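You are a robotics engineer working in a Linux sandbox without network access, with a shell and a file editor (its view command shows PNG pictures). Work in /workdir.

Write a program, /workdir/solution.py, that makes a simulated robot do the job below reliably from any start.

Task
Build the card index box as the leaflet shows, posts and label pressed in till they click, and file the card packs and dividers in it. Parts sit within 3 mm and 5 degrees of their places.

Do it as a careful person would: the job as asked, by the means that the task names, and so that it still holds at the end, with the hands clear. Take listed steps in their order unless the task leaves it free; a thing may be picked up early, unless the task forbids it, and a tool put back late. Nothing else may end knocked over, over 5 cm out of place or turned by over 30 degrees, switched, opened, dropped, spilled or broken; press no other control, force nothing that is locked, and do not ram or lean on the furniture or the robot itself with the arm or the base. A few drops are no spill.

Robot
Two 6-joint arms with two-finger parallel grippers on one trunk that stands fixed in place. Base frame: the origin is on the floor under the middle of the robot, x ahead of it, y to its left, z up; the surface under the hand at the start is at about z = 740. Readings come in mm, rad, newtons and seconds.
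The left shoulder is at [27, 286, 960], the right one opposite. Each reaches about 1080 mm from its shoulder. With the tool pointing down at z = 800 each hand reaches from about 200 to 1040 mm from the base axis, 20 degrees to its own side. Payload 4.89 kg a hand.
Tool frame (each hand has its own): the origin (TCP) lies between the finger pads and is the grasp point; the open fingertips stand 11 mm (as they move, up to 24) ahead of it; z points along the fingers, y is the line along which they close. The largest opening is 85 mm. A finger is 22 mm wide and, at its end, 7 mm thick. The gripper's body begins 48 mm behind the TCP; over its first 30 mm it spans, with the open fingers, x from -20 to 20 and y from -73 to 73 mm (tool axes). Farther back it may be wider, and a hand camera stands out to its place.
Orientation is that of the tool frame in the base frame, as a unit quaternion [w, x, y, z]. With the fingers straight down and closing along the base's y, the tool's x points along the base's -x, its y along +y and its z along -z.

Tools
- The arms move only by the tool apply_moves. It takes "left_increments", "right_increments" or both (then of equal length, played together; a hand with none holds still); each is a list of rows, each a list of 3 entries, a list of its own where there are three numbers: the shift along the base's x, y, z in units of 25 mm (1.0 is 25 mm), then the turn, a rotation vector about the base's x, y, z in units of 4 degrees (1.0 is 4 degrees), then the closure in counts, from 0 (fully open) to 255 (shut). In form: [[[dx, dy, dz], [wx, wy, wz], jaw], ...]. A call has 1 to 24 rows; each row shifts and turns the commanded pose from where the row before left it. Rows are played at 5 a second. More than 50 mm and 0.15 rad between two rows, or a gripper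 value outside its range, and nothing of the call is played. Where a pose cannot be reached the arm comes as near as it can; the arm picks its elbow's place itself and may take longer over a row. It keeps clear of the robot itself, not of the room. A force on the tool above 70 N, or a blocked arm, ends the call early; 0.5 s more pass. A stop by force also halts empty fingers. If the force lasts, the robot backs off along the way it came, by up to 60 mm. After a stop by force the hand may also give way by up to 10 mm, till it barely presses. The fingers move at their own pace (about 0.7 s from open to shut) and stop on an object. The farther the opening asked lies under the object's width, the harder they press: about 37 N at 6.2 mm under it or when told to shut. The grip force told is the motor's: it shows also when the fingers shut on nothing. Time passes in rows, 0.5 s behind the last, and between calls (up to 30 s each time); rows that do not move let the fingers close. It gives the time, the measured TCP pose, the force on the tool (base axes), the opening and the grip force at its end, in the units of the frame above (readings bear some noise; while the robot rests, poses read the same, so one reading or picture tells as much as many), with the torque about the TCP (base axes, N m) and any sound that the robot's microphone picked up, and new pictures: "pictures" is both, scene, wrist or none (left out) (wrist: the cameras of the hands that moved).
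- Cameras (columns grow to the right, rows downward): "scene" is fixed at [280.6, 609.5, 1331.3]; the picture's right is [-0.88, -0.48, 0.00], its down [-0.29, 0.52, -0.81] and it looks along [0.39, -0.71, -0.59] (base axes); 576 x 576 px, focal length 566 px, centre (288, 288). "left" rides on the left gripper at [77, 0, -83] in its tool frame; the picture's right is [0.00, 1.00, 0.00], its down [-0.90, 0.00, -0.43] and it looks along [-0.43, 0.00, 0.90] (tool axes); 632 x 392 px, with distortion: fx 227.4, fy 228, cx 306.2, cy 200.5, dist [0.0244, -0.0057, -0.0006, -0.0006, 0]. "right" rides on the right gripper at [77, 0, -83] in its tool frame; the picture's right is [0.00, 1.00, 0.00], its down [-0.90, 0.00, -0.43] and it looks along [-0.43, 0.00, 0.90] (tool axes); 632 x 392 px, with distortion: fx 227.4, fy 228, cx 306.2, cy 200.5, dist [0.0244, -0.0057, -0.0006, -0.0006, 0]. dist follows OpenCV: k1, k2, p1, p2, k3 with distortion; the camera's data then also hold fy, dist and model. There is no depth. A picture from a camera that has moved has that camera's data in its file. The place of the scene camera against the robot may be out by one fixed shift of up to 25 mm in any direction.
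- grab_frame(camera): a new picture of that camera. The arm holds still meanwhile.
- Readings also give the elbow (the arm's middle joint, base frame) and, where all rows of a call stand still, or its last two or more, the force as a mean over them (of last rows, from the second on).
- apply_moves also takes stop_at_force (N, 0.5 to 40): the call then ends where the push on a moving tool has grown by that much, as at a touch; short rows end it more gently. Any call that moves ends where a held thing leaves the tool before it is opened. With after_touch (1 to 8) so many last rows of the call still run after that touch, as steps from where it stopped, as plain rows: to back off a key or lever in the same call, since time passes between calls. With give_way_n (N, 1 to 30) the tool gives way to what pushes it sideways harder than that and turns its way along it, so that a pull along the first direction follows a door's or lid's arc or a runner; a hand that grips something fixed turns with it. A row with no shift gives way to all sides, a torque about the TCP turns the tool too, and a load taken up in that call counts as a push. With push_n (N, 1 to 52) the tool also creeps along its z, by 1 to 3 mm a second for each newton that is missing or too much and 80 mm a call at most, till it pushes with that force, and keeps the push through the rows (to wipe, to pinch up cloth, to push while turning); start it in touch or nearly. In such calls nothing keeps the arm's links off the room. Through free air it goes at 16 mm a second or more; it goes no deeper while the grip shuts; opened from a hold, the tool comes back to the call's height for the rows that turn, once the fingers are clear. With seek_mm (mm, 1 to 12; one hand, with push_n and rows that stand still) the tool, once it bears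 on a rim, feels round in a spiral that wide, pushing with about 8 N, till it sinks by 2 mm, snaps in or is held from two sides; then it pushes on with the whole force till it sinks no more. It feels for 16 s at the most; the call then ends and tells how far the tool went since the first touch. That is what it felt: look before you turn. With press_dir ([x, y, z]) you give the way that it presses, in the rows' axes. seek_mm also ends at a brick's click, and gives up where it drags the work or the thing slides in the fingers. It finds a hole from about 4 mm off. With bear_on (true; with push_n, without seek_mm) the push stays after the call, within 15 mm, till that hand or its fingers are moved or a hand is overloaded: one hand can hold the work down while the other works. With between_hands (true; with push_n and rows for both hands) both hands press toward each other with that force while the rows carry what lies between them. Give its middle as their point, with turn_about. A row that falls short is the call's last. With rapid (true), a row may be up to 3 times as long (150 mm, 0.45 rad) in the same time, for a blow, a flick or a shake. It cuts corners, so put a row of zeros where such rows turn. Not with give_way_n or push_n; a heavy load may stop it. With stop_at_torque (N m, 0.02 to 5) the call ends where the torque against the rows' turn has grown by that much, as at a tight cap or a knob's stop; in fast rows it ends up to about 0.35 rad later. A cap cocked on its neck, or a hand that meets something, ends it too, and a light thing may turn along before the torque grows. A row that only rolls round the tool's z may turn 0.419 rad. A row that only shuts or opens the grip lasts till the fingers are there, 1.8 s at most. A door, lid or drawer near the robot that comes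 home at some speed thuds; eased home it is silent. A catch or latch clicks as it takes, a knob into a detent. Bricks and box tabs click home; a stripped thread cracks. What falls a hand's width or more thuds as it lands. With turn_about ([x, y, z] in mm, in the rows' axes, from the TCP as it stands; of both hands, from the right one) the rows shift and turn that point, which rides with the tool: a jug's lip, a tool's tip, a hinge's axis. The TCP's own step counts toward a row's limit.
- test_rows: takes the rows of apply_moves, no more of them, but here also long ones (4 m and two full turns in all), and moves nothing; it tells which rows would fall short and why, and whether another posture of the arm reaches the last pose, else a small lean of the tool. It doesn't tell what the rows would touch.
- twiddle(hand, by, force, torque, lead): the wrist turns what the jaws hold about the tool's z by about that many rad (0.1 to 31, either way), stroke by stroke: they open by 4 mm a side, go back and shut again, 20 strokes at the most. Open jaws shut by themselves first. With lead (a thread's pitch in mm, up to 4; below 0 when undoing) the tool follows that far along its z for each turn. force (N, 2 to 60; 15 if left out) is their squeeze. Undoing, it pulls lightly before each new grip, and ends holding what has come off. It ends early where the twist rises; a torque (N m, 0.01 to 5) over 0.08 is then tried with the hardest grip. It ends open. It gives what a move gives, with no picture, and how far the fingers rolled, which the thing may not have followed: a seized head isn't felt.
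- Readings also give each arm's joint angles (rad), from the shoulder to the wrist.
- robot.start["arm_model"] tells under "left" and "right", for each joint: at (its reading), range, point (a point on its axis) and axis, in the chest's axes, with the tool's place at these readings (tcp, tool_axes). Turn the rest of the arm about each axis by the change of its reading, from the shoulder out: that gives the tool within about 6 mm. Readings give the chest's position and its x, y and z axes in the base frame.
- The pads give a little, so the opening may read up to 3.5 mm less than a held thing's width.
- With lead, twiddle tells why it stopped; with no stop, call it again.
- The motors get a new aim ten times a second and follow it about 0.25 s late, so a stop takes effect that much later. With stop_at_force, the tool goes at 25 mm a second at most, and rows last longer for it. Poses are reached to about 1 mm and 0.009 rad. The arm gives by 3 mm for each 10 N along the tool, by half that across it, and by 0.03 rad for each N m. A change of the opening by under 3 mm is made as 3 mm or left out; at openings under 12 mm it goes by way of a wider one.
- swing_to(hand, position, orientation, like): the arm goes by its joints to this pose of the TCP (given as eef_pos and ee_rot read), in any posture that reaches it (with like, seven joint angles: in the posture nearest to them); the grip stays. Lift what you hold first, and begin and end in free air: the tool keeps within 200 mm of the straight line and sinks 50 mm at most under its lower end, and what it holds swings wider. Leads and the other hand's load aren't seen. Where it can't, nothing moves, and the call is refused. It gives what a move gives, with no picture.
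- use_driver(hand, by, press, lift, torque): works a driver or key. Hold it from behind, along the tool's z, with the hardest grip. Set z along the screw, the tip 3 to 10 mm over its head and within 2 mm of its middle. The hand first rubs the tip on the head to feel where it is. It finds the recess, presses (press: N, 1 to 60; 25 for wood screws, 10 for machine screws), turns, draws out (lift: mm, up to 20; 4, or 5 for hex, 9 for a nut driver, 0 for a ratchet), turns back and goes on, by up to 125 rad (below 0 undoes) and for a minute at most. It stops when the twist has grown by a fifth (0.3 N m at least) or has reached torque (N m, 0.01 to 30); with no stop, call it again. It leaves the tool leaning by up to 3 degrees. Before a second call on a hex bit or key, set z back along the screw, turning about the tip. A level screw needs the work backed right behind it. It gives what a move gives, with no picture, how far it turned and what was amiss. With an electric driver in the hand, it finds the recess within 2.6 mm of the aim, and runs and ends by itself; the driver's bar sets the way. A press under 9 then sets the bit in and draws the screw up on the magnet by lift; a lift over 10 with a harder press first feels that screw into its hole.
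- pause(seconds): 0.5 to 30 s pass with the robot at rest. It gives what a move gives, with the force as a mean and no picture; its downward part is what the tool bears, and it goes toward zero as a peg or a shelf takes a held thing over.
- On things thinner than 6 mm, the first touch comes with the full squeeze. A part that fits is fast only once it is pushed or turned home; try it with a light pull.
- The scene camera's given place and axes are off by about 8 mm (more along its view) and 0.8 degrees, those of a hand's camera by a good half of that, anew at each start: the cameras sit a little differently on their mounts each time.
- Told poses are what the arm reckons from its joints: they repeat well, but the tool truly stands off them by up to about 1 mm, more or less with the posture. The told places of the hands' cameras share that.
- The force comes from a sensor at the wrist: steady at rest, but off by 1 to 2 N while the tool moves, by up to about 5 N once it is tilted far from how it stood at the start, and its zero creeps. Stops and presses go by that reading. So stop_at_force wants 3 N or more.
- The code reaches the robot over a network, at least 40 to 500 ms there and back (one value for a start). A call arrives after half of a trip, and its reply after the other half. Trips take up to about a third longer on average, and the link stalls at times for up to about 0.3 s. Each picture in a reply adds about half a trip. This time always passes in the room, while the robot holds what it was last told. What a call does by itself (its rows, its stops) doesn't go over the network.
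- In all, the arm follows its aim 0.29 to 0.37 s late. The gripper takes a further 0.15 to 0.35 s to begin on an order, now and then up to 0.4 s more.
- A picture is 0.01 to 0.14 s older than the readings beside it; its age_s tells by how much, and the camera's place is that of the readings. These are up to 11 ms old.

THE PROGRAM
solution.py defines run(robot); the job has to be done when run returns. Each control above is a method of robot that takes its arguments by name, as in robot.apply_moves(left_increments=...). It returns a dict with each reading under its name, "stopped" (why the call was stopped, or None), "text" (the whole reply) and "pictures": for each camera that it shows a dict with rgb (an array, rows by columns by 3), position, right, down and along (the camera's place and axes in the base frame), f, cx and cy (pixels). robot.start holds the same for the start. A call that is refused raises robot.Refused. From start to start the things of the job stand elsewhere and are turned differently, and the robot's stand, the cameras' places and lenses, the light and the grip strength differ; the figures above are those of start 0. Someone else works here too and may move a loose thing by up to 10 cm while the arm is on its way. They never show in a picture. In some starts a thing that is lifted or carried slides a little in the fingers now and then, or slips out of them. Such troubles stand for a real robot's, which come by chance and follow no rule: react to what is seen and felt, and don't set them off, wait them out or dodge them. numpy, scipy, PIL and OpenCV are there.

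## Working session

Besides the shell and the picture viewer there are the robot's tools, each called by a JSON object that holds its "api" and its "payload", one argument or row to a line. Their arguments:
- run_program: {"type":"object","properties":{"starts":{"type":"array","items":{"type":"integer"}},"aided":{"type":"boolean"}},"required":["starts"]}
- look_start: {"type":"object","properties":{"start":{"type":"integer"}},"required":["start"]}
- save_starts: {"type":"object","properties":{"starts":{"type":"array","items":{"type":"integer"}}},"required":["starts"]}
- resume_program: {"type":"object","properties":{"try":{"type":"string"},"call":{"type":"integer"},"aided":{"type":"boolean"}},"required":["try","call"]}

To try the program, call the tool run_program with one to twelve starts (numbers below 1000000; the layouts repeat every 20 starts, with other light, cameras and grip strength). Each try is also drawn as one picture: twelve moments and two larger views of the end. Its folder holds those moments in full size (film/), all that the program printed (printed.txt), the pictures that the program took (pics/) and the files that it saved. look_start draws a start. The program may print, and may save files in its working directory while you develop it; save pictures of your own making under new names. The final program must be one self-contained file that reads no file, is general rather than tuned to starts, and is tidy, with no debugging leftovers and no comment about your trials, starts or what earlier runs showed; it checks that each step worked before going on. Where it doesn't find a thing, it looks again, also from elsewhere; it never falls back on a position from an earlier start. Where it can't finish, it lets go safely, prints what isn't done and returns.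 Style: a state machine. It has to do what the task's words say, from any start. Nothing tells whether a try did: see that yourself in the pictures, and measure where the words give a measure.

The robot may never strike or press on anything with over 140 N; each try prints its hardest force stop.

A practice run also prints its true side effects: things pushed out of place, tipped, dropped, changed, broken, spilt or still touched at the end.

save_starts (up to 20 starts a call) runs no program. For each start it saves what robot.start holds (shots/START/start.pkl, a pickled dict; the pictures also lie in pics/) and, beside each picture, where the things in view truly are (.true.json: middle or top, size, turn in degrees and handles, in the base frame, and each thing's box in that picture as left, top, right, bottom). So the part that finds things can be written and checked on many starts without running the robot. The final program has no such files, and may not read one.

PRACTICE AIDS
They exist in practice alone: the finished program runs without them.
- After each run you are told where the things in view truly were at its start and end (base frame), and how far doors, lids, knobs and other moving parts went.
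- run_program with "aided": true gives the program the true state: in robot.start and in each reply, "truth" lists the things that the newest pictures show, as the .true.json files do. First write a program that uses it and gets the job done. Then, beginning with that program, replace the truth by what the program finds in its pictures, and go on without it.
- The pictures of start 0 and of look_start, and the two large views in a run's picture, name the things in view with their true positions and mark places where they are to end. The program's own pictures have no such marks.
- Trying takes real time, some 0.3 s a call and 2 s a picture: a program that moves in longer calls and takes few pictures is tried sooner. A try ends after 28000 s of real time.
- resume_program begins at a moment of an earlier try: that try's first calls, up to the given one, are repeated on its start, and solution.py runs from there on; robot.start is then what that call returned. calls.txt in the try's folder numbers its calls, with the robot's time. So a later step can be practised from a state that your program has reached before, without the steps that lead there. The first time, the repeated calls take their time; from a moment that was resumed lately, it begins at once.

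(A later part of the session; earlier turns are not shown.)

```bash
cd /workdir; cat src/a_geometry.py src/b_shapes.py src/d_kit.py
```

```text
import copy
import math
from collections import Counter
from dataclasses import dataclass
from enum import Enum, auto
from itertools import product

import cv2
import numpy as np
from scipy.ndimage import gaussian_filter1d, maximum_filter, maximum_filter1d
from scipy.optimize import least_squares
from scipy.spatial.transform import Rotation
from scipy.stats import qmc

# --------------------------------------------------------------------------
# Poses: 4 x 4 matrices, in millimetres and radians
# --------------------------------------------------------------------------

DEG = math.pi / 180
EX, EY, EZ = np.eye(3)
DOWN = np.diag([-1.0, 1.0, -1.0, 1.0])  # fingers down, hand camera on the robot's side


def shift(x=0.0, y=0.0, z=0.0):
    pose = np.eye(4)
    pose[:3, 3] = x, y, z
    return pose


def turn(x=0.0, y=0.0, z=0.0):
    pose = np.eye(4)
    pose[:3, :3] = Rotation.from_rotvec([x, y, z]).as_matrix()
    return pose


def from_vector(vector):
    return shift(*vector[:3]) @ turn(*vector[3:])


def to_vector(pose):
    return np.r_[pose[:3, 3], Rotation.from_matrix(pose[:3, :3]).as_rotvec()]


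def inverse(pose):
    result = np.eye(4)
    result[:3, :3] = pose[:3, :3].T
    result[:3, 3] = -pose[:3, :3].T @ pose[:3, 3]
    return result


def transform(pose, points):
    return np.asarray(points, float) @ pose[:3, :3].T + pose[:3, 3]


def heading(pose):
    return math.atan2(pose[1, 0], pose[0, 0])


def levelled(pose, z):
    """The pose set upright at height z."""
    return shift(pose[0, 3], pose[1, 3], z) @ turn(z=heading(pose))


def length(vector):
    return float(np.linalg.norm(vector))


def unit(vectors):
    vectors = np.asarray(vectors, float)
    return vectors / np.maximum(np.linalg.norm(vectors, axis=-1, keepdims=True), 1e-9)


# --------------------------------------------------------------------------
# Shapes of the kit.  Each has its origin in the middle of its foot, x along
# its length, y from front to back and z up.
# --------------------------------------------------------------------------

class Shape:
    """The edges that a camera can see of a thing, and the boxes that hide others."""

    def __init__(self, size, spacing, line=None):
        self.size = np.array(size, float)
        self.line = line  # the height of a faint line on its faces, which tells its top from its foot
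        self.spacing = spacing
        self.boxes = []
        self.rows = []

    def edge(self, a, b, face1, face2, dark=(0, 0, 0), marked=False):
        """Samples along an edge between two faces.  `dark` points to its darker side;
        a marked edge shows even where it is no outline."""
        a, b = np.array(a, float), np.array(b, float)
        span = length(b - a)
        margin = min(1.0, span / 4)
        count = max(2, round((span - 2 * margin) / self.spacing))
        for at in margin + (span - 2 * margin) * (np.arange(count) + 0.5) / count:
            self.rows.append(np.r_[a + (b - a) * at / span, (b - a) / span, face1, face2, dark, marked])

    def box(self, low, high):
        self.boxes.append((np.array(low, float), np.array(high, float)))

    def prism(self, outline, axis, low, high, dark=False):
        """The edges of an anticlockwise outline drawn out along z (axis 2) or y (axis 1)."""
        plane = np.array([EX, EY if axis == 2 else EZ])
        along = np.eye(3)[axis]
        outline = np.array(outline, float)
        sides = np.roll(outline, -1, 0) - outline
        normals = np.c_[sides[:, 1], -sides[:, 0]] / np.linalg.norm(sides, axis=1)[:, None]
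        for i, (corner, side, normal) in enumerate(zip(outline @ plane, sides @ plane, normals @ plane)):
            for level, cap in ((low, -along), (high, along)):
                start = corner + level * along
                self.edge(start, start + side, cap, normal, -(cap + normal) * dark)
            before = normals[i - 1] @ plane
            if before @ side < 0:
                self.edge(corner + low * along, corner + high * along, before, normal, -(before + normal) * dark)

    def block(self, dark=False):
        x, y, z = self.size
        self.box((-x / 2, -y / 2, 0), (x / 2, y / 2, z))
        self.prism(rectangle(0, 0, x, y), 2, 0, z, dark)

    def hole(self, x, y, width, depth, marked=True):
        corners = np.c_[rectangle(x, y, width, depth), np.full(4, self.size[2])]
        for a, b in zip(corners, np.roll(corners, -1, 0)):
            if length(b - a) > 3:
                inward = np.cross(EZ, b - a) / length(b - a)
                self.edge(a, b, EZ, EZ, inward, marked)

    def distance(self, points):
        """How far the points are from the shape; below zero inside it."""
        beyond = np.array([np.maximum(low - points, points - high) for low, high in self.boxes])
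        return (np.linalg.norm(np.maximum(beyond, 0), axis=-1) + np.minimum(beyond.max(-1), 0)).min(0)

    def done(self):
        rows = np.array(self.rows)
        self.points, self.tangents, self.face1, self.face2, self.dark = np.split(rows[:, :15], 5, axis=1)
        self.marked = rows[:, 15] > 0
        self.core = np.r_[self.size[:2], self.boxes[0][1][2]]  # its size without a tab
        self.middle = EZ * self.core[2] / 2
        self.inner = self.middle + self.core * 0.8 * (qmc.Sobol(3, seed=0).random(64) - 0.5)
        return self


def rectangle(x, y, width, depth):
    return np.array([[-1, -1], [1, -1], [1, 1], [-1, 1]]) * [width / 2, depth / 2] + [x, y]


BASE_TOP = 16.0
RACK_FLOOR, SOCKET_FLOOR, BAY_FLOOR = 6.0, 8.0, 12.0  # heights at which the parts stand
POST_X, POST_FRONT, POST_BACK = 75.0, -54.6, 69.6
LABEL_Y = -74.7
SLIT_Y = (29.5, -6.6, -42.6)
SLIT_PLAY = 0.4  # on each side of a divider
BAY_Y = (47.5, 11.4, -24.6)
TAB_FOOT = 80.0
BAND_WIDTH = 26.0


def base_shape():
    shape = Shape((178, 167, BASE_TOP), 2.5)
    shape.block(dark=True)
    for x in (-POST_X, POST_X):
        for y in (POST_FRONT, POST_BACK):
            shape.hole(x, y, 16.3, 16.3)
    shape.hole(0, LABEL_Y, 50.3, 5.3)
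    for slit, bay in zip(SLIT_Y, BAY_Y):
        shape.hole(0, slit, 128.4, 2.4)
        shape.hole(0, bay, 129, 24, marked=False)
    return shape.done()


def rack_shape(height, parts):
    shape = Shape((170, 290, height), 3)
    shape.block(dark=True)
    for part in parts:
        shape.hole(*part.slot[:2, 3], *(part.shape.size[:2] + part.kind.slack))
    return shape.done()


def post_shape():
    shape = Shape((16, 16, 68), 1.5)
    side = np.array([[-8, -8], [-1.85, -8], [-1.85, -4], [1.85, -4], [1.85, -8]])
    quarter = np.array([[0, 1], [-1, 0]])
    outline = np.vstack([side @ np.linalg.matrix_power(quarter, i) for i in range(4)])
    shape.prism(outline, 2, 0, 68)
    shape.box((-4, -4, 0), (4, 4, 68))
    for corner in rectangle(0, 0, 2, 2):
        low, high = np.sort([corner * 1.85, corner * 8], axis=0)
        shape.box((*low, 0), (*high, 68))
    return shape.done()


def label_shape():
    shape = Shape((50, 5, 34), 1.5)
    shape.block()
    for side in (-1, 1):
        card = np.insert(rectangle(0, 20.5, 43, 22), 1, 2.5 * side, axis=1)
        for a, b in zip(card, np.roll(card, -1, 0)):
            shape.edge(a, b, EY * side, EY * side, unit(np.cross(EY, b - a)), marked=True)
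    return shape.done()


def panel_shape(span):
    shape = Shape((span, 3, 58), 2.5, line=52)
    shape.block()
    return shape.done()


def divider_shape(tab):
    shape = Shape((127, 2, 98), 2.5)
    outline = [(-63.5, 0), (63.5, 0), (63.5, TAB_FOOT), (tab + 21.5, TAB_FOOT), (tab + 18.5, 98),
               (tab - 18.5, 98), (tab - 21.5, TAB_FOOT), (-63.5, TAB_FOOT)]
    shape.prism([p for p, q in zip(outline, outline[1:] + outline[:1]) if p != q], 1, -1, 1)
    shape.box((-63.5, -1, 0), (63.5, 1, TAB_FOOT))
    shape.box((tab - 18.5, -1, TAB_FOOT), (tab + 18.5, 1, 98))
    return shape.done()


def pack_shape():
    shape = Shape((127, 22, 76), 3, line=7)
    shape.block()
    for x in (-BAND_WIDTH / 2, BAND_WIDTH / 2):
        shape.edge((x, -11, 76), (x, 11, 76), EZ, EZ, marked=True)
        for side in (-1, 1):
            shape.edge((x, 11 * side, 0), (x, 11 * side, 76), EY * side, EY * side, marked=True)
    return shape.done()


def fingertip_reach(gap):
    """How far the fingertips stand ahead of the TCP at this opening."""
    return math.sqrt(57.15 ** 2 - (gap / 2 - 6) ** 2) - 33.0


def pads_shape(gap):
    """The outlines of the fingers' inner faces, in the tool's frame."""
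    shape, tip = Shape((22, gap, 37), 1.0), fingertip_reach(gap)
    for side in (-1, 1):
        corner = (-11, side * gap / 2, tip)
        shape.edge(corner, corner + 22 * EX, -side * EY, EZ)
        shape.edge(corner, corner - 30 * EZ, -side * EY, -EX)
    shape.box((0, 0, 0), (0, 0, 0))
    return shape.done()


def gripper_shape(gap):
    """What a gripper hides, in the tool's frame."""
    shape, tip = Shape((42, 140, 110), 1.0), fingertip_reach(gap)
    shape.box((-21, -70, -110), (21, 70, -36))
    for side in (-1, 1):
        for x, near, far, top, bottom in ((11, 0, 7, -38, 0), (10, 7, 14, -38, -4), (18, 1, 22, -60, -37),
                                          (15, 14, 42, -75, -40), (15, 30, 62, -110, -58)):
            low, high = sorted((side * (gap / 2 + near), side * (gap / 2 + far)))
            shape.box((-x, low, tip + top), (x, high, tip + bottom))
    return shape


class Body:
    """A thing of the job.  Its pose is kept in the frame of what holds it: a rack, the
    base, a hand, or nothing (the room)."""

    def __init__(self, name, shape, paint=None, parent=None, local=None):
        self.name, self.shape, self.paint, self.parent, self.local = name, shape, paint, parent, local

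    @property
    def known(self):
        return self.local is not None and (not isinstance(self.parent, Body) or self.parent.known)

    @property
    def pose(self):
        return self.local if self.parent is None else self.parent.pose @ self.local

    def attach(self, parent, pose):
        self.parent = parent
        self.local = pose if parent is None else inverse(parent.pose) @ pose


# --------------------------------------------------------------------------
# The kit, and the steps of the leaflet
# --------------------------------------------------------------------------

TABLE = 740.0

# Chroma of each colour, against that of the table.
PAINT = {"base": (0.21, -0.11), "post": (0.31, -0.45), "label": (0.2, -0.75), "panel": (0.08, -0.16),
         "green pack": (-0.24, -0.31), "blue pack": (-0.21, 0.23), "pink pack": (0.34, 0.12),
         "green divider": (-0.72, -0.46), "blue divider": (-0.35, 0.65), "red divider": (0.8, 0.0)}


@dataclass(frozen=True)
class Kind:
    """How the parts of one kind are handled."""
    side: str  # the hand that fetches them
    depth: float  # how far the fingertips reach below the top
    opening: float  # of the fingers on the way to the part
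    entry: float  # height over the seat at which the part meets what guides it
    push: float  # N with which it is slid in
    slack: tuple  # by how much its slot in the rack is longer and wider
    sway: float  # how far it may lean in a slot
    lean: float = 0.0  # it goes in leaning forward, which leaves room for the finger behind it
    pitch: float = 0.0  # it goes in with one corner first
    clicks: bool = False


POST = Kind("right", 22, 32, 8, 6, (1.5, 1.5), 0.01, clicks=True)
LABEL = Kind("right", 14, 22, 8, 6, (1.5, 1.0), 0.03, clicks=True)
PANEL = Kind("left", 17, 20, 60, 4, (2.0, 0.6), 0.05)
PACK = Kind("right", 10, 36, 4, 5, (2.0, 2.0), 0.005, lean=7 * DEG)
DIVIDER = Kind("left", 14, 28, 8, 4, (2.0, 0.6), 0.05, pitch=5 * DEG)


class Part(Body):
    """A part, with its slot in a rack and its seat in the base."""

    def __init__(self, name, kind, shape, paint, rack, slot, seat, grip_x=0.0):
        super().__init__(name, shape, np.array(PAINT[paint]), rack, shift(*slot, RACK_FLOOR))
        self.kind, self.rack, self.slot, self.seat, self.grip_x = kind, rack, self.local, seat, grip_x
        self.done = False
        self.last_seen = None  # its pose before it was lost

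    def grips(self):
        """The tool in the part's frame, for the two ways round to hold it from above by its faces."""
        height = self.shape.size[2] - self.kind.depth + fingertip_reach(self.shape.size[1])
        return [shift(self.grip_x, 0, height) @ turn(z=yaw) @ DOWN for yaw in (0, math.pi)]


class Kit:
    def __init__(self):
        self.base = Body("base", base_shape(), np.array(PAINT["base"]))
        self.card_rack = Body("card rack", None)
        self.panel_rack = Body("panel rack", None)
        self.parts = [*self.posts(), self.label(), *self.panels(), *self.cards()]
        for rack, height in ((self.card_rack, 14), (self.panel_rack, 18)):
            rack.shape = rack_shape(height, self.on(rack))
        self.holders = [self.base, self.card_rack, self.panel_rack]
        self.bodies = [*self.holders, *self.parts]
        self.back = None  # the x at which the leaflet stands

    def posts(self):
        corners = [(x, y) for y in (POST_BACK, POST_FRONT) for x in (-POST_X, POST_X)]
        for number, (slot_x, (x, y)) in enumerate(zip((-66, -22, 22, 66), corners), 1):
            yield Part(f"post {number}", POST, post_shape(), "post", self.card_rack, (slot_x, -60),
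                       shift(x, y, SOCKET_FLOOR))

    def label(self):
        return Part("label holder", LABEL, label_shape(), "label", self.card_rack, (0, -118),
                    shift(0, LABEL_Y, SOCKET_FLOOR))

    def panels(self):
        middle = (POST_FRONT + POST_BACK) / 2
        for name, span, slot_y, seat in (("back", 141, -126, shift(0, POST_BACK, BASE_TOP)),
                                         ("front", 141, -42, shift(0, POST_FRONT, BASE_TOP)),
                                         ("left", 115, -84, shift(-POST_X, middle, BASE_TOP) @ turn(z=90 * DEG)),
                                         ("right", 115, 0, shift(POST_X, middle, BASE_TOP) @ turn(z=-90 * DEG))):
            yield Part(f"{name} panel", PANEL, panel_shape(span), "panel", self.panel_rack,
                       (0, slot_y), seat)

    def cards(self):
        """From the back to the front: a pack, then the divider before it."""
        for row, (pack, divider) in enumerate((("green", "green"), ("blue", "blue"), ("pink", "red"))):
            pack, divider, tab = f"{pack} pack", f"{divider} divider", 42 * (1 - row)
            yield Part(pack, PACK, pack_shape(), pack, self.card_rack, (0, 2 + 56 * row),
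                       shift(0, BAY_Y[row], BAY_FLOOR), grip_x=42 if row == 2 else 0)
            yield Part(divider, DIVIDER, divider_shape(tab), divider, self.panel_rack, (0, 126 - 42 * row),
                       shift(0, SLIT_Y[row], SOCKET_FLOOR), grip_x=tab)

    def on(self, holder):
        return [part for part in self.parts if part.parent is holder]

    def others(self, part):
        return [other for other in self.parts if other.known and other is not part]
```

```bash
cd /workdir; cat src/c_vision.py src/e_hand.py
```

```text
# --------------------------------------------------------------------------
# Seeing: shapes are fitted to the edges in a hand camera's picture
# --------------------------------------------------------------------------

PROFILE_STEP = 0.5  # pixels between the samples across an edge
SEARCH_CELL = 3.0  # mm between the places tried in a search over the table
FAINTEST_EDGE = 0.02  # change of colour per pixel, as a share of the brightness


def chroma(rgb):
    """Log red and log blue over green: a colour without its brightness."""
    logs = np.log(np.maximum(np.asarray(rgb, np.float32), 0) + 8)
    return logs[..., [0, 2]] - logs[..., [1]]


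def has_paint(chromas, paint):
    along = chromas @ paint / length(paint)
    across = chromas @ [-paint[1], paint[0]] / length(paint)
    return (along > 0.4 * length(paint)) & (np.abs(across) < 0.4 * along + 0.02)


class View:
    """A picture, with the camera that took it and the things that may hide others in it."""

    def __init__(self, picture, tool, mount, gap, white, bodies):
        self.rgb = np.asarray(picture["rgb"], np.float32)
        self.focal = np.array([picture["f"], picture.get("fy", picture["f"])], float)
        self.centre = np.array([picture["cx"], picture["cy"]], float)
        self.distortion = np.array(picture.get("dist", np.zeros(5)), float)
        self.tool, self.camera, self.gap, self.gripper = tool, tool @ mount, gap, gripper_shape(gap).boxes
        self.white, self.bodies = white, bodies
        self.is_mask = False

    @property
    def eye(self):
        return self.camera[:3, 3]

    def mask(self, paint):
        """The same view, bright where it shows this colour and black elsewhere."""
        chromas = chroma(cv2.GaussianBlur(self.rgb, (0, 0), 0.6)) - self.white
        level = np.clip(chromas @ paint / (paint @ paint) / 0.3 - 1.5, 0, 1) * has_paint(chromas, paint)
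        view = copy.copy(self)
        view.rgb, view.is_mask = np.repeat(100 * level[..., None], 3, 2).astype(np.float32), True
        return view

    def project(self, points):
        """Pixels of points in the room, and whether they lie in the picture."""
        local = transform(inverse(self.camera), points)
        depth = np.maximum(local[..., 2], 1.0)
        x, y = np.clip(local[..., 0] / depth, -2, 2), np.clip(local[..., 1] / depth, -2, 2)
        k1, k2, p1, p2, k3 = self.distortion
        r2 = x * x + y * y
        radial = 1 + r2 * (k1 + r2 * (k2 + r2 * k3))
        pixels = np.stack([x * radial + 2 * p1 * x * y + p2 * (r2 + 2 * x * x),
                           y * radial + p1 * (r2 + 2 * y * y) + 2 * p2 * x * y], -1) * self.focal + self.centre
        limit = np.array(self.rgb.shape[1::-1]) - 5
        return pixels, (local[..., 2] > 20) & np.all((pixels > 4) & (pixels < limit), -1)

    def pixel_rate(self, points, normals):
        """Pixels that each point moves along its normal for a millimetre along the room's axes."""
        pixels = self.project(points)[0]
        return np.stack([((self.project(points + 0.1 * axis)[0] - pixels) * normals).sum(1) * 10
                         for axis in np.eye(3)], 1)

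    def rays(self, pixels):
        """Unit vectors in the room along which these pixels look."""
        level = cv2.undistortPoints(((pixels - self.centre) / self.focal).reshape(-1, 1, 2), np.eye(3), self.distortion)
        return unit(np.c_[level[:, 0], np.ones(len(level))] @ self.camera[:3, :3].T)

    def free_share(self, points, pose, boxes, margin):
        """How much of the line of sight to each point is free of the boxes: 1 if all of it."""
        eye = transform(inverse(pose), self.eye)
        rays = transform(inverse(pose), points) - eye
        rays[np.abs(rays) < 1e-9] = 1e-9
        share = np.ones(len(points))
        for low, high in boxes:
            a, b = (low - margin - eye) / rays, (high + margin - eye) / rays
            enter, leave = np.minimum(a, b).max(1), np.maximum(a, b).min(1)
            share = np.where((enter < leave) & (leave > 0), np.minimum(share, enter), share)
        return share

    def sight(self, points, owner=None, own=True):
        """The same for all that is known to stand in the room."""
        shares = [self.free_share(points, body.pose, body.shape.boxes, -0.1 if body is owner else 0.6)
                  for body in self.bodies if body.known and (own or body is not owner)]
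        return np.min([self.free_share(points, self.tool, self.gripper, 1.0), *shares], axis=0)

    def hidden(self, points, owner=None, own=True):
        return self.sight(points, owner, own) < 1

    def colours(self, pixels):
        pixels = pixels.astype(np.float32)
        return cv2.remap(self.rgb, pixels[..., 0], pixels[..., 1], cv2.INTER_CUBIC, borderMode=cv2.BORDER_REPLICATE)

    def paint_share(self, body):
        """The share of a body's visible area that has its colour."""
        points = transform(body.pose, body.shape.inner)
        pixels, inside = self.project(points)
        inside &= ~self.hidden(points, body, own=False)
        if inside.sum() < 8:
            return 0.0
        return has_paint(chroma(self.colours(pixels[None, inside])[0]) - self.white, body.paint).mean()


class Edges:
    """The colour changes across the visible edges of some bodies, within `reach` pixels."""

    def __init__(self, view, bodies, reach):
        self.view = view
        columns = zip(*(self.visible(body) for body in bodies))
        self.points, tangents, dark, self.expected = (np.concatenate(column) for column in columns)
        pixels = view.project(self.points)[0]
        along = view.project(self.points + 0.2 * tangents)[0] - pixels
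        along /= np.maximum(np.linalg.norm(along, axis=1, keepdims=True), 1e-9)
        self.normals = np.c_[-along[:, 1], along[:, 0]]
        self.rate = view.pixel_rate(self.points, self.normals)
        self.offsets = np.arange(-reach - 2, reach + 2.01, PROFILE_STEP)
        self.strength = np.zeros((len(pixels), len(self.offsets)))
        if len(pixels):
            across = pixels[:, None] + self.normals[:, None] * self.offsets[:, None]
            profile = sum(view.colours(across + step * along[:, None]) for step in (-1, 0, 1)) / 3
            slope = gaussian_filter1d(profile, 1.2, axis=1, order=1, mode="nearest") / PROFILE_STEP
            grey = slope @ [0.3, 0.55, 0.15]
            self.strength = np.sqrt(grey ** 2 + 0.25 * ((slope - grey[..., None]) ** 2).sum(2))
            self.strength[grey * (self.rate * dark).sum(1)[:, None] > 0] = 0
            self.strength /= profile.mean((1, 2))[:, None] + 25

    def visible(self, body):
        shape, pose = body.shape, body.pose
        to_eye = transform(inverse(pose), self.view.eye) - shape.points
        to_eye /= np.linalg.norm(to_eye, axis=1, keepdims=True)
        front1, front2 = (shape.face1 * to_eye).sum(1) > 0, (shape.face2 * to_eye).sum(1) > 0
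        outline, flat = front1 != front2, np.all(shape.face1 == shape.face2, 1)
        points = transform(pose, shape.points)
        keep = (front1 | front2) & self.view.project(points)[1] & (np.abs((shape.tangents * to_eye).sum(1)) < 0.985)
        keep[keep] = ~self.view.hidden(points[keep], body)
        dark = shape.dark * (outline | flat)[:, None]
        if self.view.is_mask:
            keep, dark = keep & outline, shape.face1 + shape.face2
        return (points[keep], shape.tangents[keep] @ pose[:3, :3].T, dark[keep] @ pose[:3, :3].T,
                (outline | shape.marked)[keep])

    def jacobian(self, frame):
        """Pixels that each sample moves for a shift along and a turn about the frame's axes."""
        arms = self.points - frame[:3, 3]
        return np.c_[self.rate @ frame[:3, :3], np.cross(arms, self.rate) @ frame[:3, :3]]

    def peaks(self, reach):
        """For each sample, the offset and the strength of the most likely edge near it."""
        before, here, after = self.strength[:, :-2], self.strength[:, 1:-1], self.strength[:, 2:]
        offsets = self.offsets[1:-1]
        is_peak = (here > before) & (here >= after) & (here > FAINTEST_EDGE) & (np.abs(offsets) <= reach)
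        merit = is_peak * np.sqrt(here) * np.exp(-(offsets / reach) ** 2)
        best = np.arange(len(here)), merit.argmax(1)
        bend = np.minimum(before[best] - 2 * here[best] + after[best], -1e-9)
        offset = offsets[best[1]] + PROFILE_STEP * np.clip((before[best] - after[best]) / (2 * bend), -0.5, 0.5)
        return offset, here[best] * is_peak[best]


def count_edges(views, bodies):
    """How many edge samples the pictures show in place, and how many they should show."""
    found = expected = 0
    for view in views:
        edges = Edges(view, bodies, 1.5)
        offset, strength = edges.peaks(1.5)
        found += np.sum((strength > 0) & (np.abs(offset) < 0.8) & edges.expected)
        expected += edges.expected.sum()
    return found, expected


def support(views, bodies):
    """The share of the expected edge samples that the pictures show in place."""
    found, expected = count_edges(views, bodies)
    return found / (expected + 5)


def scan(view, bodies, moved, spread, centre=np.eye(4)):
    """Moves a body to where the edges agree best, among poses spread about its own."""
    spread = np.asarray(spread, float)
    frame = moved.pose @ centre
    probe = Edges(view, bodies, 0)
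    if len(probe.points) < 10:
        return
    reach = min(np.percentile(np.abs(probe.jacobian(frame)) @ spread, 90), 40)
    edges = Edges(view, bodies, math.ceil(reach))
    jacobian = edges.jacobian(frame)[edges.expected]
    merit = edges.strength[edges.expected]
    merit = merit / (merit + 4 * FAINTEST_EDGE)
    cloud = qmc.Sobol(6, seed=0).random(2048) * 2 - 1
    best = np.zeros(6)
    for scale in (1.0, 0.25):
        blurred = maximum_filter1d(merit, 1 + 2 * round(reach * scale / 8), axis=1)
        steps = np.vstack([best, best + cloud * spread * scale])
        columns = np.rint((steps @ jacobian.T - edges.offsets[0]) / PROFILE_STEP).astype(int)
        scores = blurred[np.arange(len(merit)), np.clip(columns, 0, len(edges.offsets) - 1)].sum(1)
        best = steps[scores.argmax()]
    moved.local = moved.local @ centre @ from_vector(best) @ inverse(centre)


def fit(views, bodies, moved, sigma, spread=None, centre=np.eye(4)):
    """Fits the pose of one body to some pictures, by the edges of all the given bodies.

    `sigma` tells how far the pose may leave what it was, `spread` how far it is first
    searched for; both are in the body's frame, moved to `centre`.  Gives the support."""
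    prior = moved.local @ centre
    stiffness = 1 / np.asarray(sigma, float) ** 2
    if spread is not None:
        scan(views[0], bodies, moved, spread, centre)
    for reach in (3.0, 2.0, 1.5, 1.5):
        sets = [Edges(view, bodies, reach) for view in views]
        columns = zip(*((*edges.peaks(reach), edges.expected, edges.jacobian(moved.pose @ centre)) for edges in sets))
        offset, strength, expected, jacobian = (np.concatenate(column) for column in columns)
        if len(offset) < 10:
            return 0.0
        trust = np.where(expected, 1.0, 0.3) * strength / (strength + 2 * FAINTEST_EDGE)
        drift = to_vector(inverse(prior) @ moved.local @ centre)
        step = np.zeros(6)
        for _ in range(4):
            weight = trust / (1 + ((offset - jacobian @ step) / (0.25 * reach)) ** 2) / 0.6 ** 2
            normal = jacobian.T @ (jacobian * weight[:, None]) + np.diag(stiffness)
            step = np.linalg.solve(normal, jacobian.T @ (weight * offset) - stiffness * drift)
        moved.local = moved.local @ centre @ from_vector(step) @ inverse(centre)
    return support(views, bodies)


def finger_offset(view):
    """How far the middle between the open fingers is seen beside the tool's axis."""
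    view = copy.copy(view)
    view.gripper, view.bodies = [], []
    pads = Body("pads", pads_shape(view.gap), local=view.tool)
    fit([view], [pads], pads, (0.5, 2, 1, 1e-4, 1e-4, 1e-4), (0, 1.5, 0, 0, 0, 0))
    return (inverse(view.tool) @ pads.pose)[1, 3]


def search_grid(view):
    """Level points under the camera, SEARCH_CELL apart."""
    origin = view.eye[:2] + view.camera[:2, 2] * 150
    rows, columns = np.mgrid[-150:150, -150:150] * SEARCH_CELL
    return np.stack([origin[0] + columns, origin[1] + rows, np.zeros(rows.shape)], -1)


def best_poses(grid, scores_by_yaw, count):
    """The level poses with the highest scores, a little apart from each other."""
    best, best_yaw = np.full(grid.shape[:2], -np.inf), np.zeros(grid.shape[:2])
    for yaw, score in scores_by_yaw:
        best_yaw[score > best] = yaw
        best = np.maximum(best, score)
    poses = []
    for _ in range(count):
        row, column = np.unravel_index(best.argmax(), best.shape)
        poses.append(shift(*grid[row, column]) @ turn(z=best_yaw[row, column]))
        best[max(row - 5, 0):row + 6, max(column - 5, 0):column + 6] = -np.inf
    return poses


def outline_matches(view, body, count):
    """Level moves of a body, from the origin, that put its top's outline on edges of its colour."""
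    grid = search_grid(view)
    points = grid + transform(body.pose, [0, 0, body.shape.size[2]])
    pixels, inside = view.project(points)
    inside &= view.free_share(points.reshape(-1, 3), view.tool, view.gripper, 4.0).reshape(inside.shape) == 1
    feature = chroma(view.colours(pixels)) @ body.paint / length(body.paint)
    feature -= 0.7 * np.log(np.maximum(view.colours(pixels).mean(2), 0) + 8)
    slope = np.stack(np.gradient(cv2.GaussianBlur(feature, (0, 0), 1.0))[::-1], -1)
    slope *= (inside / (np.linalg.norm(slope, axis=2) + 0.05))[..., None]
    slope = cv2.GaussianBlur(slope.astype(np.float32), (0, 0), 1.0)

    half = body.shape.size[:2] / 2
    radius = math.ceil(length(half) / SEARCH_CELL) + 3
    y, x = np.mgrid[-radius:radius + 1, -radius:radius + 1] * SEARCH_CELL

    def score(yaw):
        u, v = x * math.cos(yaw) + y * math.sin(yaw), y * math.cos(yaw) - x * math.sin(yaw)
        mask = np.clip(0.5 - np.maximum(np.abs(u) - half[0], np.abs(v) - half[1]) / SEARCH_CELL, 0, 1)
        template = np.stack(np.gradient(mask)[::-1], -1).astype(np.float32)
        return np.pad(cv2.matchTemplate(slope, template, cv2.TM_CCORR), radius)

    return best_poses(grid, ((yaw, score(yaw)) for yaw in np.arange(0, 180, 3) * DEG), count)


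def paint_matches(view, bodies, count):
    """Level moves of some bodies, from the origin, that put most of them on their own colours."""
    grid, border = search_grid(view), 80
    chromas = chroma(cv2.GaussianBlur(view.rgb, (0, 0), 0.7)) - view.white
    samples = []
    for body in bodies:
        mask = cv2.GaussianBlur(has_paint(chromas, body.paint).astype(np.float32), (0, 0), 1.5)
        for point in transform(body.pose, body.shape.inner[:64 // 2 ** (len(bodies) // 3)]):
            pixels, inside = view.project(grid + [0, 0, point[2]])
            layer = cv2.remap(mask, pixels.astype(np.float32), None, cv2.INTER_LINEAR) * inside
            samples.append((point, np.pad(layer, border)))

    def score(yaw):
        total, spin = np.zeros(grid.shape[:2], np.float32), turn(z=yaw)
        for point, layer in samples:
            column, row = np.rint(transform(spin, point)[:2] / SEARCH_CELL).astype(int) + border
            total += layer[row:row + len(total), column:column + len(total)]
        return total

    return best_poses(grid, ((yaw, score(yaw)) for yaw in np.arange(0, 360, 3) * DEG), count)


def solve_mount(samples, mount, table):
    """Hand-eye calibration from pairs of (tool pose, pose of the base in the camera).

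    Gives the camera's pose in the tool, the base's pose and the largest misfit in mm."""
    first = samples[-1][0] @ mount @ samples[-1][1]
    base = levelled(first, table)

    def misfits(x):
        cameras = (base @ from_vector(x[6:]) @ inverse(seen) for _, seen in samples)
        tools = (camera @ inverse(mount @ from_vector(x[:6])) for camera in cameras)
        return np.array([to_vector(inverse(told) @ tool) for (told, _), tool in zip(samples, tools)])

    def residuals(x):
        return np.r_[(misfits(x) / np.repeat([0.25, 0.0015], 3)).ravel(),
                     x / np.r_[6, 6, 6, 0.015, 0.015, 0.015, 50, 50, 1.0, 0.003, 0.003, 1]]

    x = least_squares(residuals, np.zeros(12), x_scale=np.tile(np.repeat([1, 0.005], 3), 2)).x
    worst = np.linalg.norm(misfits(x)[:, :3], axis=1).max()
    return mount @ from_vector(x[:6]), base @ from_vector(x[6:]), worst


# --------------------------------------------------------------------------
# The hands
# --------------------------------------------------------------------------

FAST, CAREFUL, GENTLE = 40.0, 12.0, 0.7  # mm for each row
ROW_TURN = 0.12  # rad for each row
SIDE_STIFFNESS = 6.7  # N for each mm that the arm gives across the tool
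JAW_GAPS, JAW_COUNTS = (0, 2.8, 8.4, 18.5, 28.3, 45.1, 65.2, 85.1), (255, 245, 230, 200, 170, 120, 60, 0)
WIDEST = 85.0

ARM_AXIS = (60.0, 420.0, 960.0)  # where the left arm swivels, at the height of its shoulder
WRIST_BEHIND, WRIST_ASIDE, WRIST_LINK, ARM_REACH = 242.0, 134.0, 100.0, 810.0
ROLL_LIMIT = 170 * DEG

TRAVEL_HEIGHT = 975.0  # of the TCP: whatever it holds clears all things on the table
PARKING = (600.0, 420.0, 1120.0)
CLEAR_SIGHT = 12 * DEG  # the camera's free line of sight, from the tool's z toward the fingers


class Trouble(Exception):
    """The job cannot go on."""


class Slipped(Exception):
    """The part has left the fingers."""


def camera_pose(picture):
    pose = shift(*picture["position"])
    pose[:3, :3] = Rotation.from_matrix(np.c_[picture["right"], picture["down"], picture["along"]]).as_matrix()
    return pose


class Hand:
    """One arm with its gripper and its camera."""

    def __init__(self, robot, side, kit):
        self.robot, self.side, self.kit = robot, side, kit
        self.sign = 1 if side == "left" else -1
        self.clicked = False
        self.holding = 0.0  # the width of what the fingers hold
        self.take(robot.start)
        self.aim, self.jaw = self.pose, 0
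        self.told_mount = self.mount = inverse(self.pose) @ camera_pose(robot.start["pictures"][side])
        self.white = np.zeros(2)

    def take(self, reply):
        w, x, y, z = reply[f"{self.side}_ee_rot"]
        self.pose = shift(*reply[f"{self.side}_eef_pos"])
        self.pose[:3, :3] = Rotation.from_quat([x, y, z, w]).as_matrix()
        self.force = np.array(reply.get(f"{self.side}_mean force", reply[f"{self.side}_wrist_force"]), float)
        self.gap = reply[f"{self.side}_finger_gap"]
        self.reply = reply
        self.clicked |= "snap" in reply.get("heard", "")

    # ---- what the arm can reach

    def wrist(self, pose):
        """Where the wrist is from the arm's axis, and the level direction in which the arm stretches."""
        wrist = transform(pose, [0, 0, -WRIST_BEHIND]) - np.multiply(ARM_AXIS, [1, self.sign, 1])
        swivel = self.sign * math.asin(min(WRIST_ASIDE / length(wrist[:2]), 1))
        return wrist, unit(turn(z=swivel)[:3, :2] @ wrist[:2])

    def overreach(self, pose):
        """How far a tool pose has to move toward the arm's axis to be within reach."""
        wrist, outward = self.wrist(pose)
        link = WRIST_LINK * unit([-pose[2, 2], pose[:3, 2] @ outward])
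        farthest = math.hypot(math.sqrt(max(ARM_REACH ** 2 - (wrist[2] - link[1]) ** 2, 0)) + link[0], WRIST_ASIDE)
        return unit([*wrist[:2], 0]) * min(farthest - length(wrist[:2]), 0)

    def roll(self, pose):
        """The angle of the last joint."""
        unrolled = np.cross(np.cross(EZ, self.wrist(pose)[1]), pose[:3, 2])
        return math.atan2(-unrolled @ pose[:3, 1], unrolled @ pose[:3, 0])

    def reaches(self, pose):
        return abs(self.roll(pose)) < ROLL_LIMIT and not self.overreach(pose).any()

    # ---- moving

    def rows_to(self, target, speed):
        """Rows from the aim to the target: in a straight line, as far as that is within reach."""
        start, rows = self.aim, []
        step = target[:3, 3] - start[:3, 3]
        spin = Rotation.from_matrix(target[:3, :3] @ start[:3, :3].T).as_rotvec()
        count = max(1, math.ceil(length(step) / speed), math.ceil(length(spin) / ROW_TURN))
        for share in np.arange(1, count + 1) / count:
            pose = turn(*spin * share) @ start
            pose[:3, 3] = start[:3, 3] + step * share
            pose[:3, 3] += self.overreach(pose)
            stride = pose[:3, 3] - self.aim[:3, 3]
            parts = max(1, math.ceil(length(stride) / 48))
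            rows += [[(stride / parts / 25).tolist(), (spin / count / parts / (4 * DEG)).tolist(), self.jaw]] * parts
            self.aim = pose
        return rows

    def still(self, count):
        return [[[0, 0, 0], [0, 0, 0], self.jaw]] * count

    def play(self, rows, **options):
        """Plays rows, and tells whether they ran to their end."""
        for first in range(0, len(rows), 24):
            self.take(self.robot.apply_moves(**{f"{self.side}_increments": rows[first:first + 24]}, **options))
            stopped = self.reply["stopped"] or "out of reach" * ("out of reach" in self.reply["text"])
            if stopped or "push_n" in options:
                self.aim = self.pose
            if self.holding and (self.gap < self.holding / 2 or "left the tool" in stopped):
                self.holding = 0.0
                raise Slipped
            if stopped:
                return False
        return True

    def move(self, *targets, speed=FAST, **options):
        return self.play([row for target in targets for row in self.rows_to(target, speed)], **options)

    def home_in(self, target, speed):
        """Moves to the target, and makes up for what the arm falls short of it."""
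        self.move(target, speed=speed)
        for _ in range(3):
            error = target[:3, 3] - self.pose[:3, 3]
            if np.all(np.abs(error @ target[:3, :3]) < (1.2, 0.5, 0.7)):
                break
            self.move(shift(*error) @ self.aim, speed=speed)

    def travel(self, target, height=TRAVEL_HEIGHT):
        """Up, across and down, with the last joint turning the way that is free."""
        start, end = (shift(z=max(height - pose[2, 3], 0)) @ pose for pose in (self.aim, target))
        middle = shift(*(start[:3, 3] + end[:3, 3]) / 2) @ DOWN
        middle = middle @ turn(z=(self.roll(start) + self.roll(end)) / 2 - self.roll(middle))
        step = to_vector(inverse(self.aim) @ target)
        way = [start, middle, end] if height and (length(step[:2]) > 20 or length(step[3:]) > 0.2) else []
        if not self.move(*way, target):
            raise Trouble(f"the {self.side} arm was stopped on its way")

    def park(self):
        self.travel(shift(PARKING[0], PARKING[1] * self.sign, PARKING[2]) @ DOWN)

    # ---- gripping

    def set_opening(self, gap):
        self.jaw = int(round(np.interp(gap, JAW_GAPS, JAW_COUNTS)))

    def open_to(self, gap):
        self.holding = 0.0
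        self.set_opening(gap)
        self.play(self.still(4))

    def close_on(self, width):
        """Shuts the fingers, and tells whether they hold something of this width."""
        self.open_to(0)
        if max(width - 3.5, width / 2) < self.gap < width + 1.5:
            self.holding = self.gap
        return bool(self.holding)

    def let_go(self):
        """Opens the fingers a little if they are shut, and draws them back."""
        if self.jaw == JAW_COUNTS[0]:
            self.open_to(self.gap + 12)
        self.move(self.aim @ shift(z=-50), speed=CAREFUL)

    # ---- looking

    def facing(self, point, distance, tool):
        """The tool pose, turned like `tool`, from which the camera has a free sight of a point."""
        sight = self.mount[:3, 3] + distance * np.array([-math.sin(CLEAR_SIGHT), 0, math.cos(CLEAR_SIGHT)])
        return shift(*(point - transform(tool, sight))) @ tool

    def look(self):
        self.play(self.still(1), pictures="wrist")
        picture = self.reply["pictures"][self.side]
        self.aim = self.pose = camera_pose(picture) @ inverse(self.told_mount)
        return View(picture, self.pose, self.mount, self.gap, self.white, self.kit.bodies)
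```

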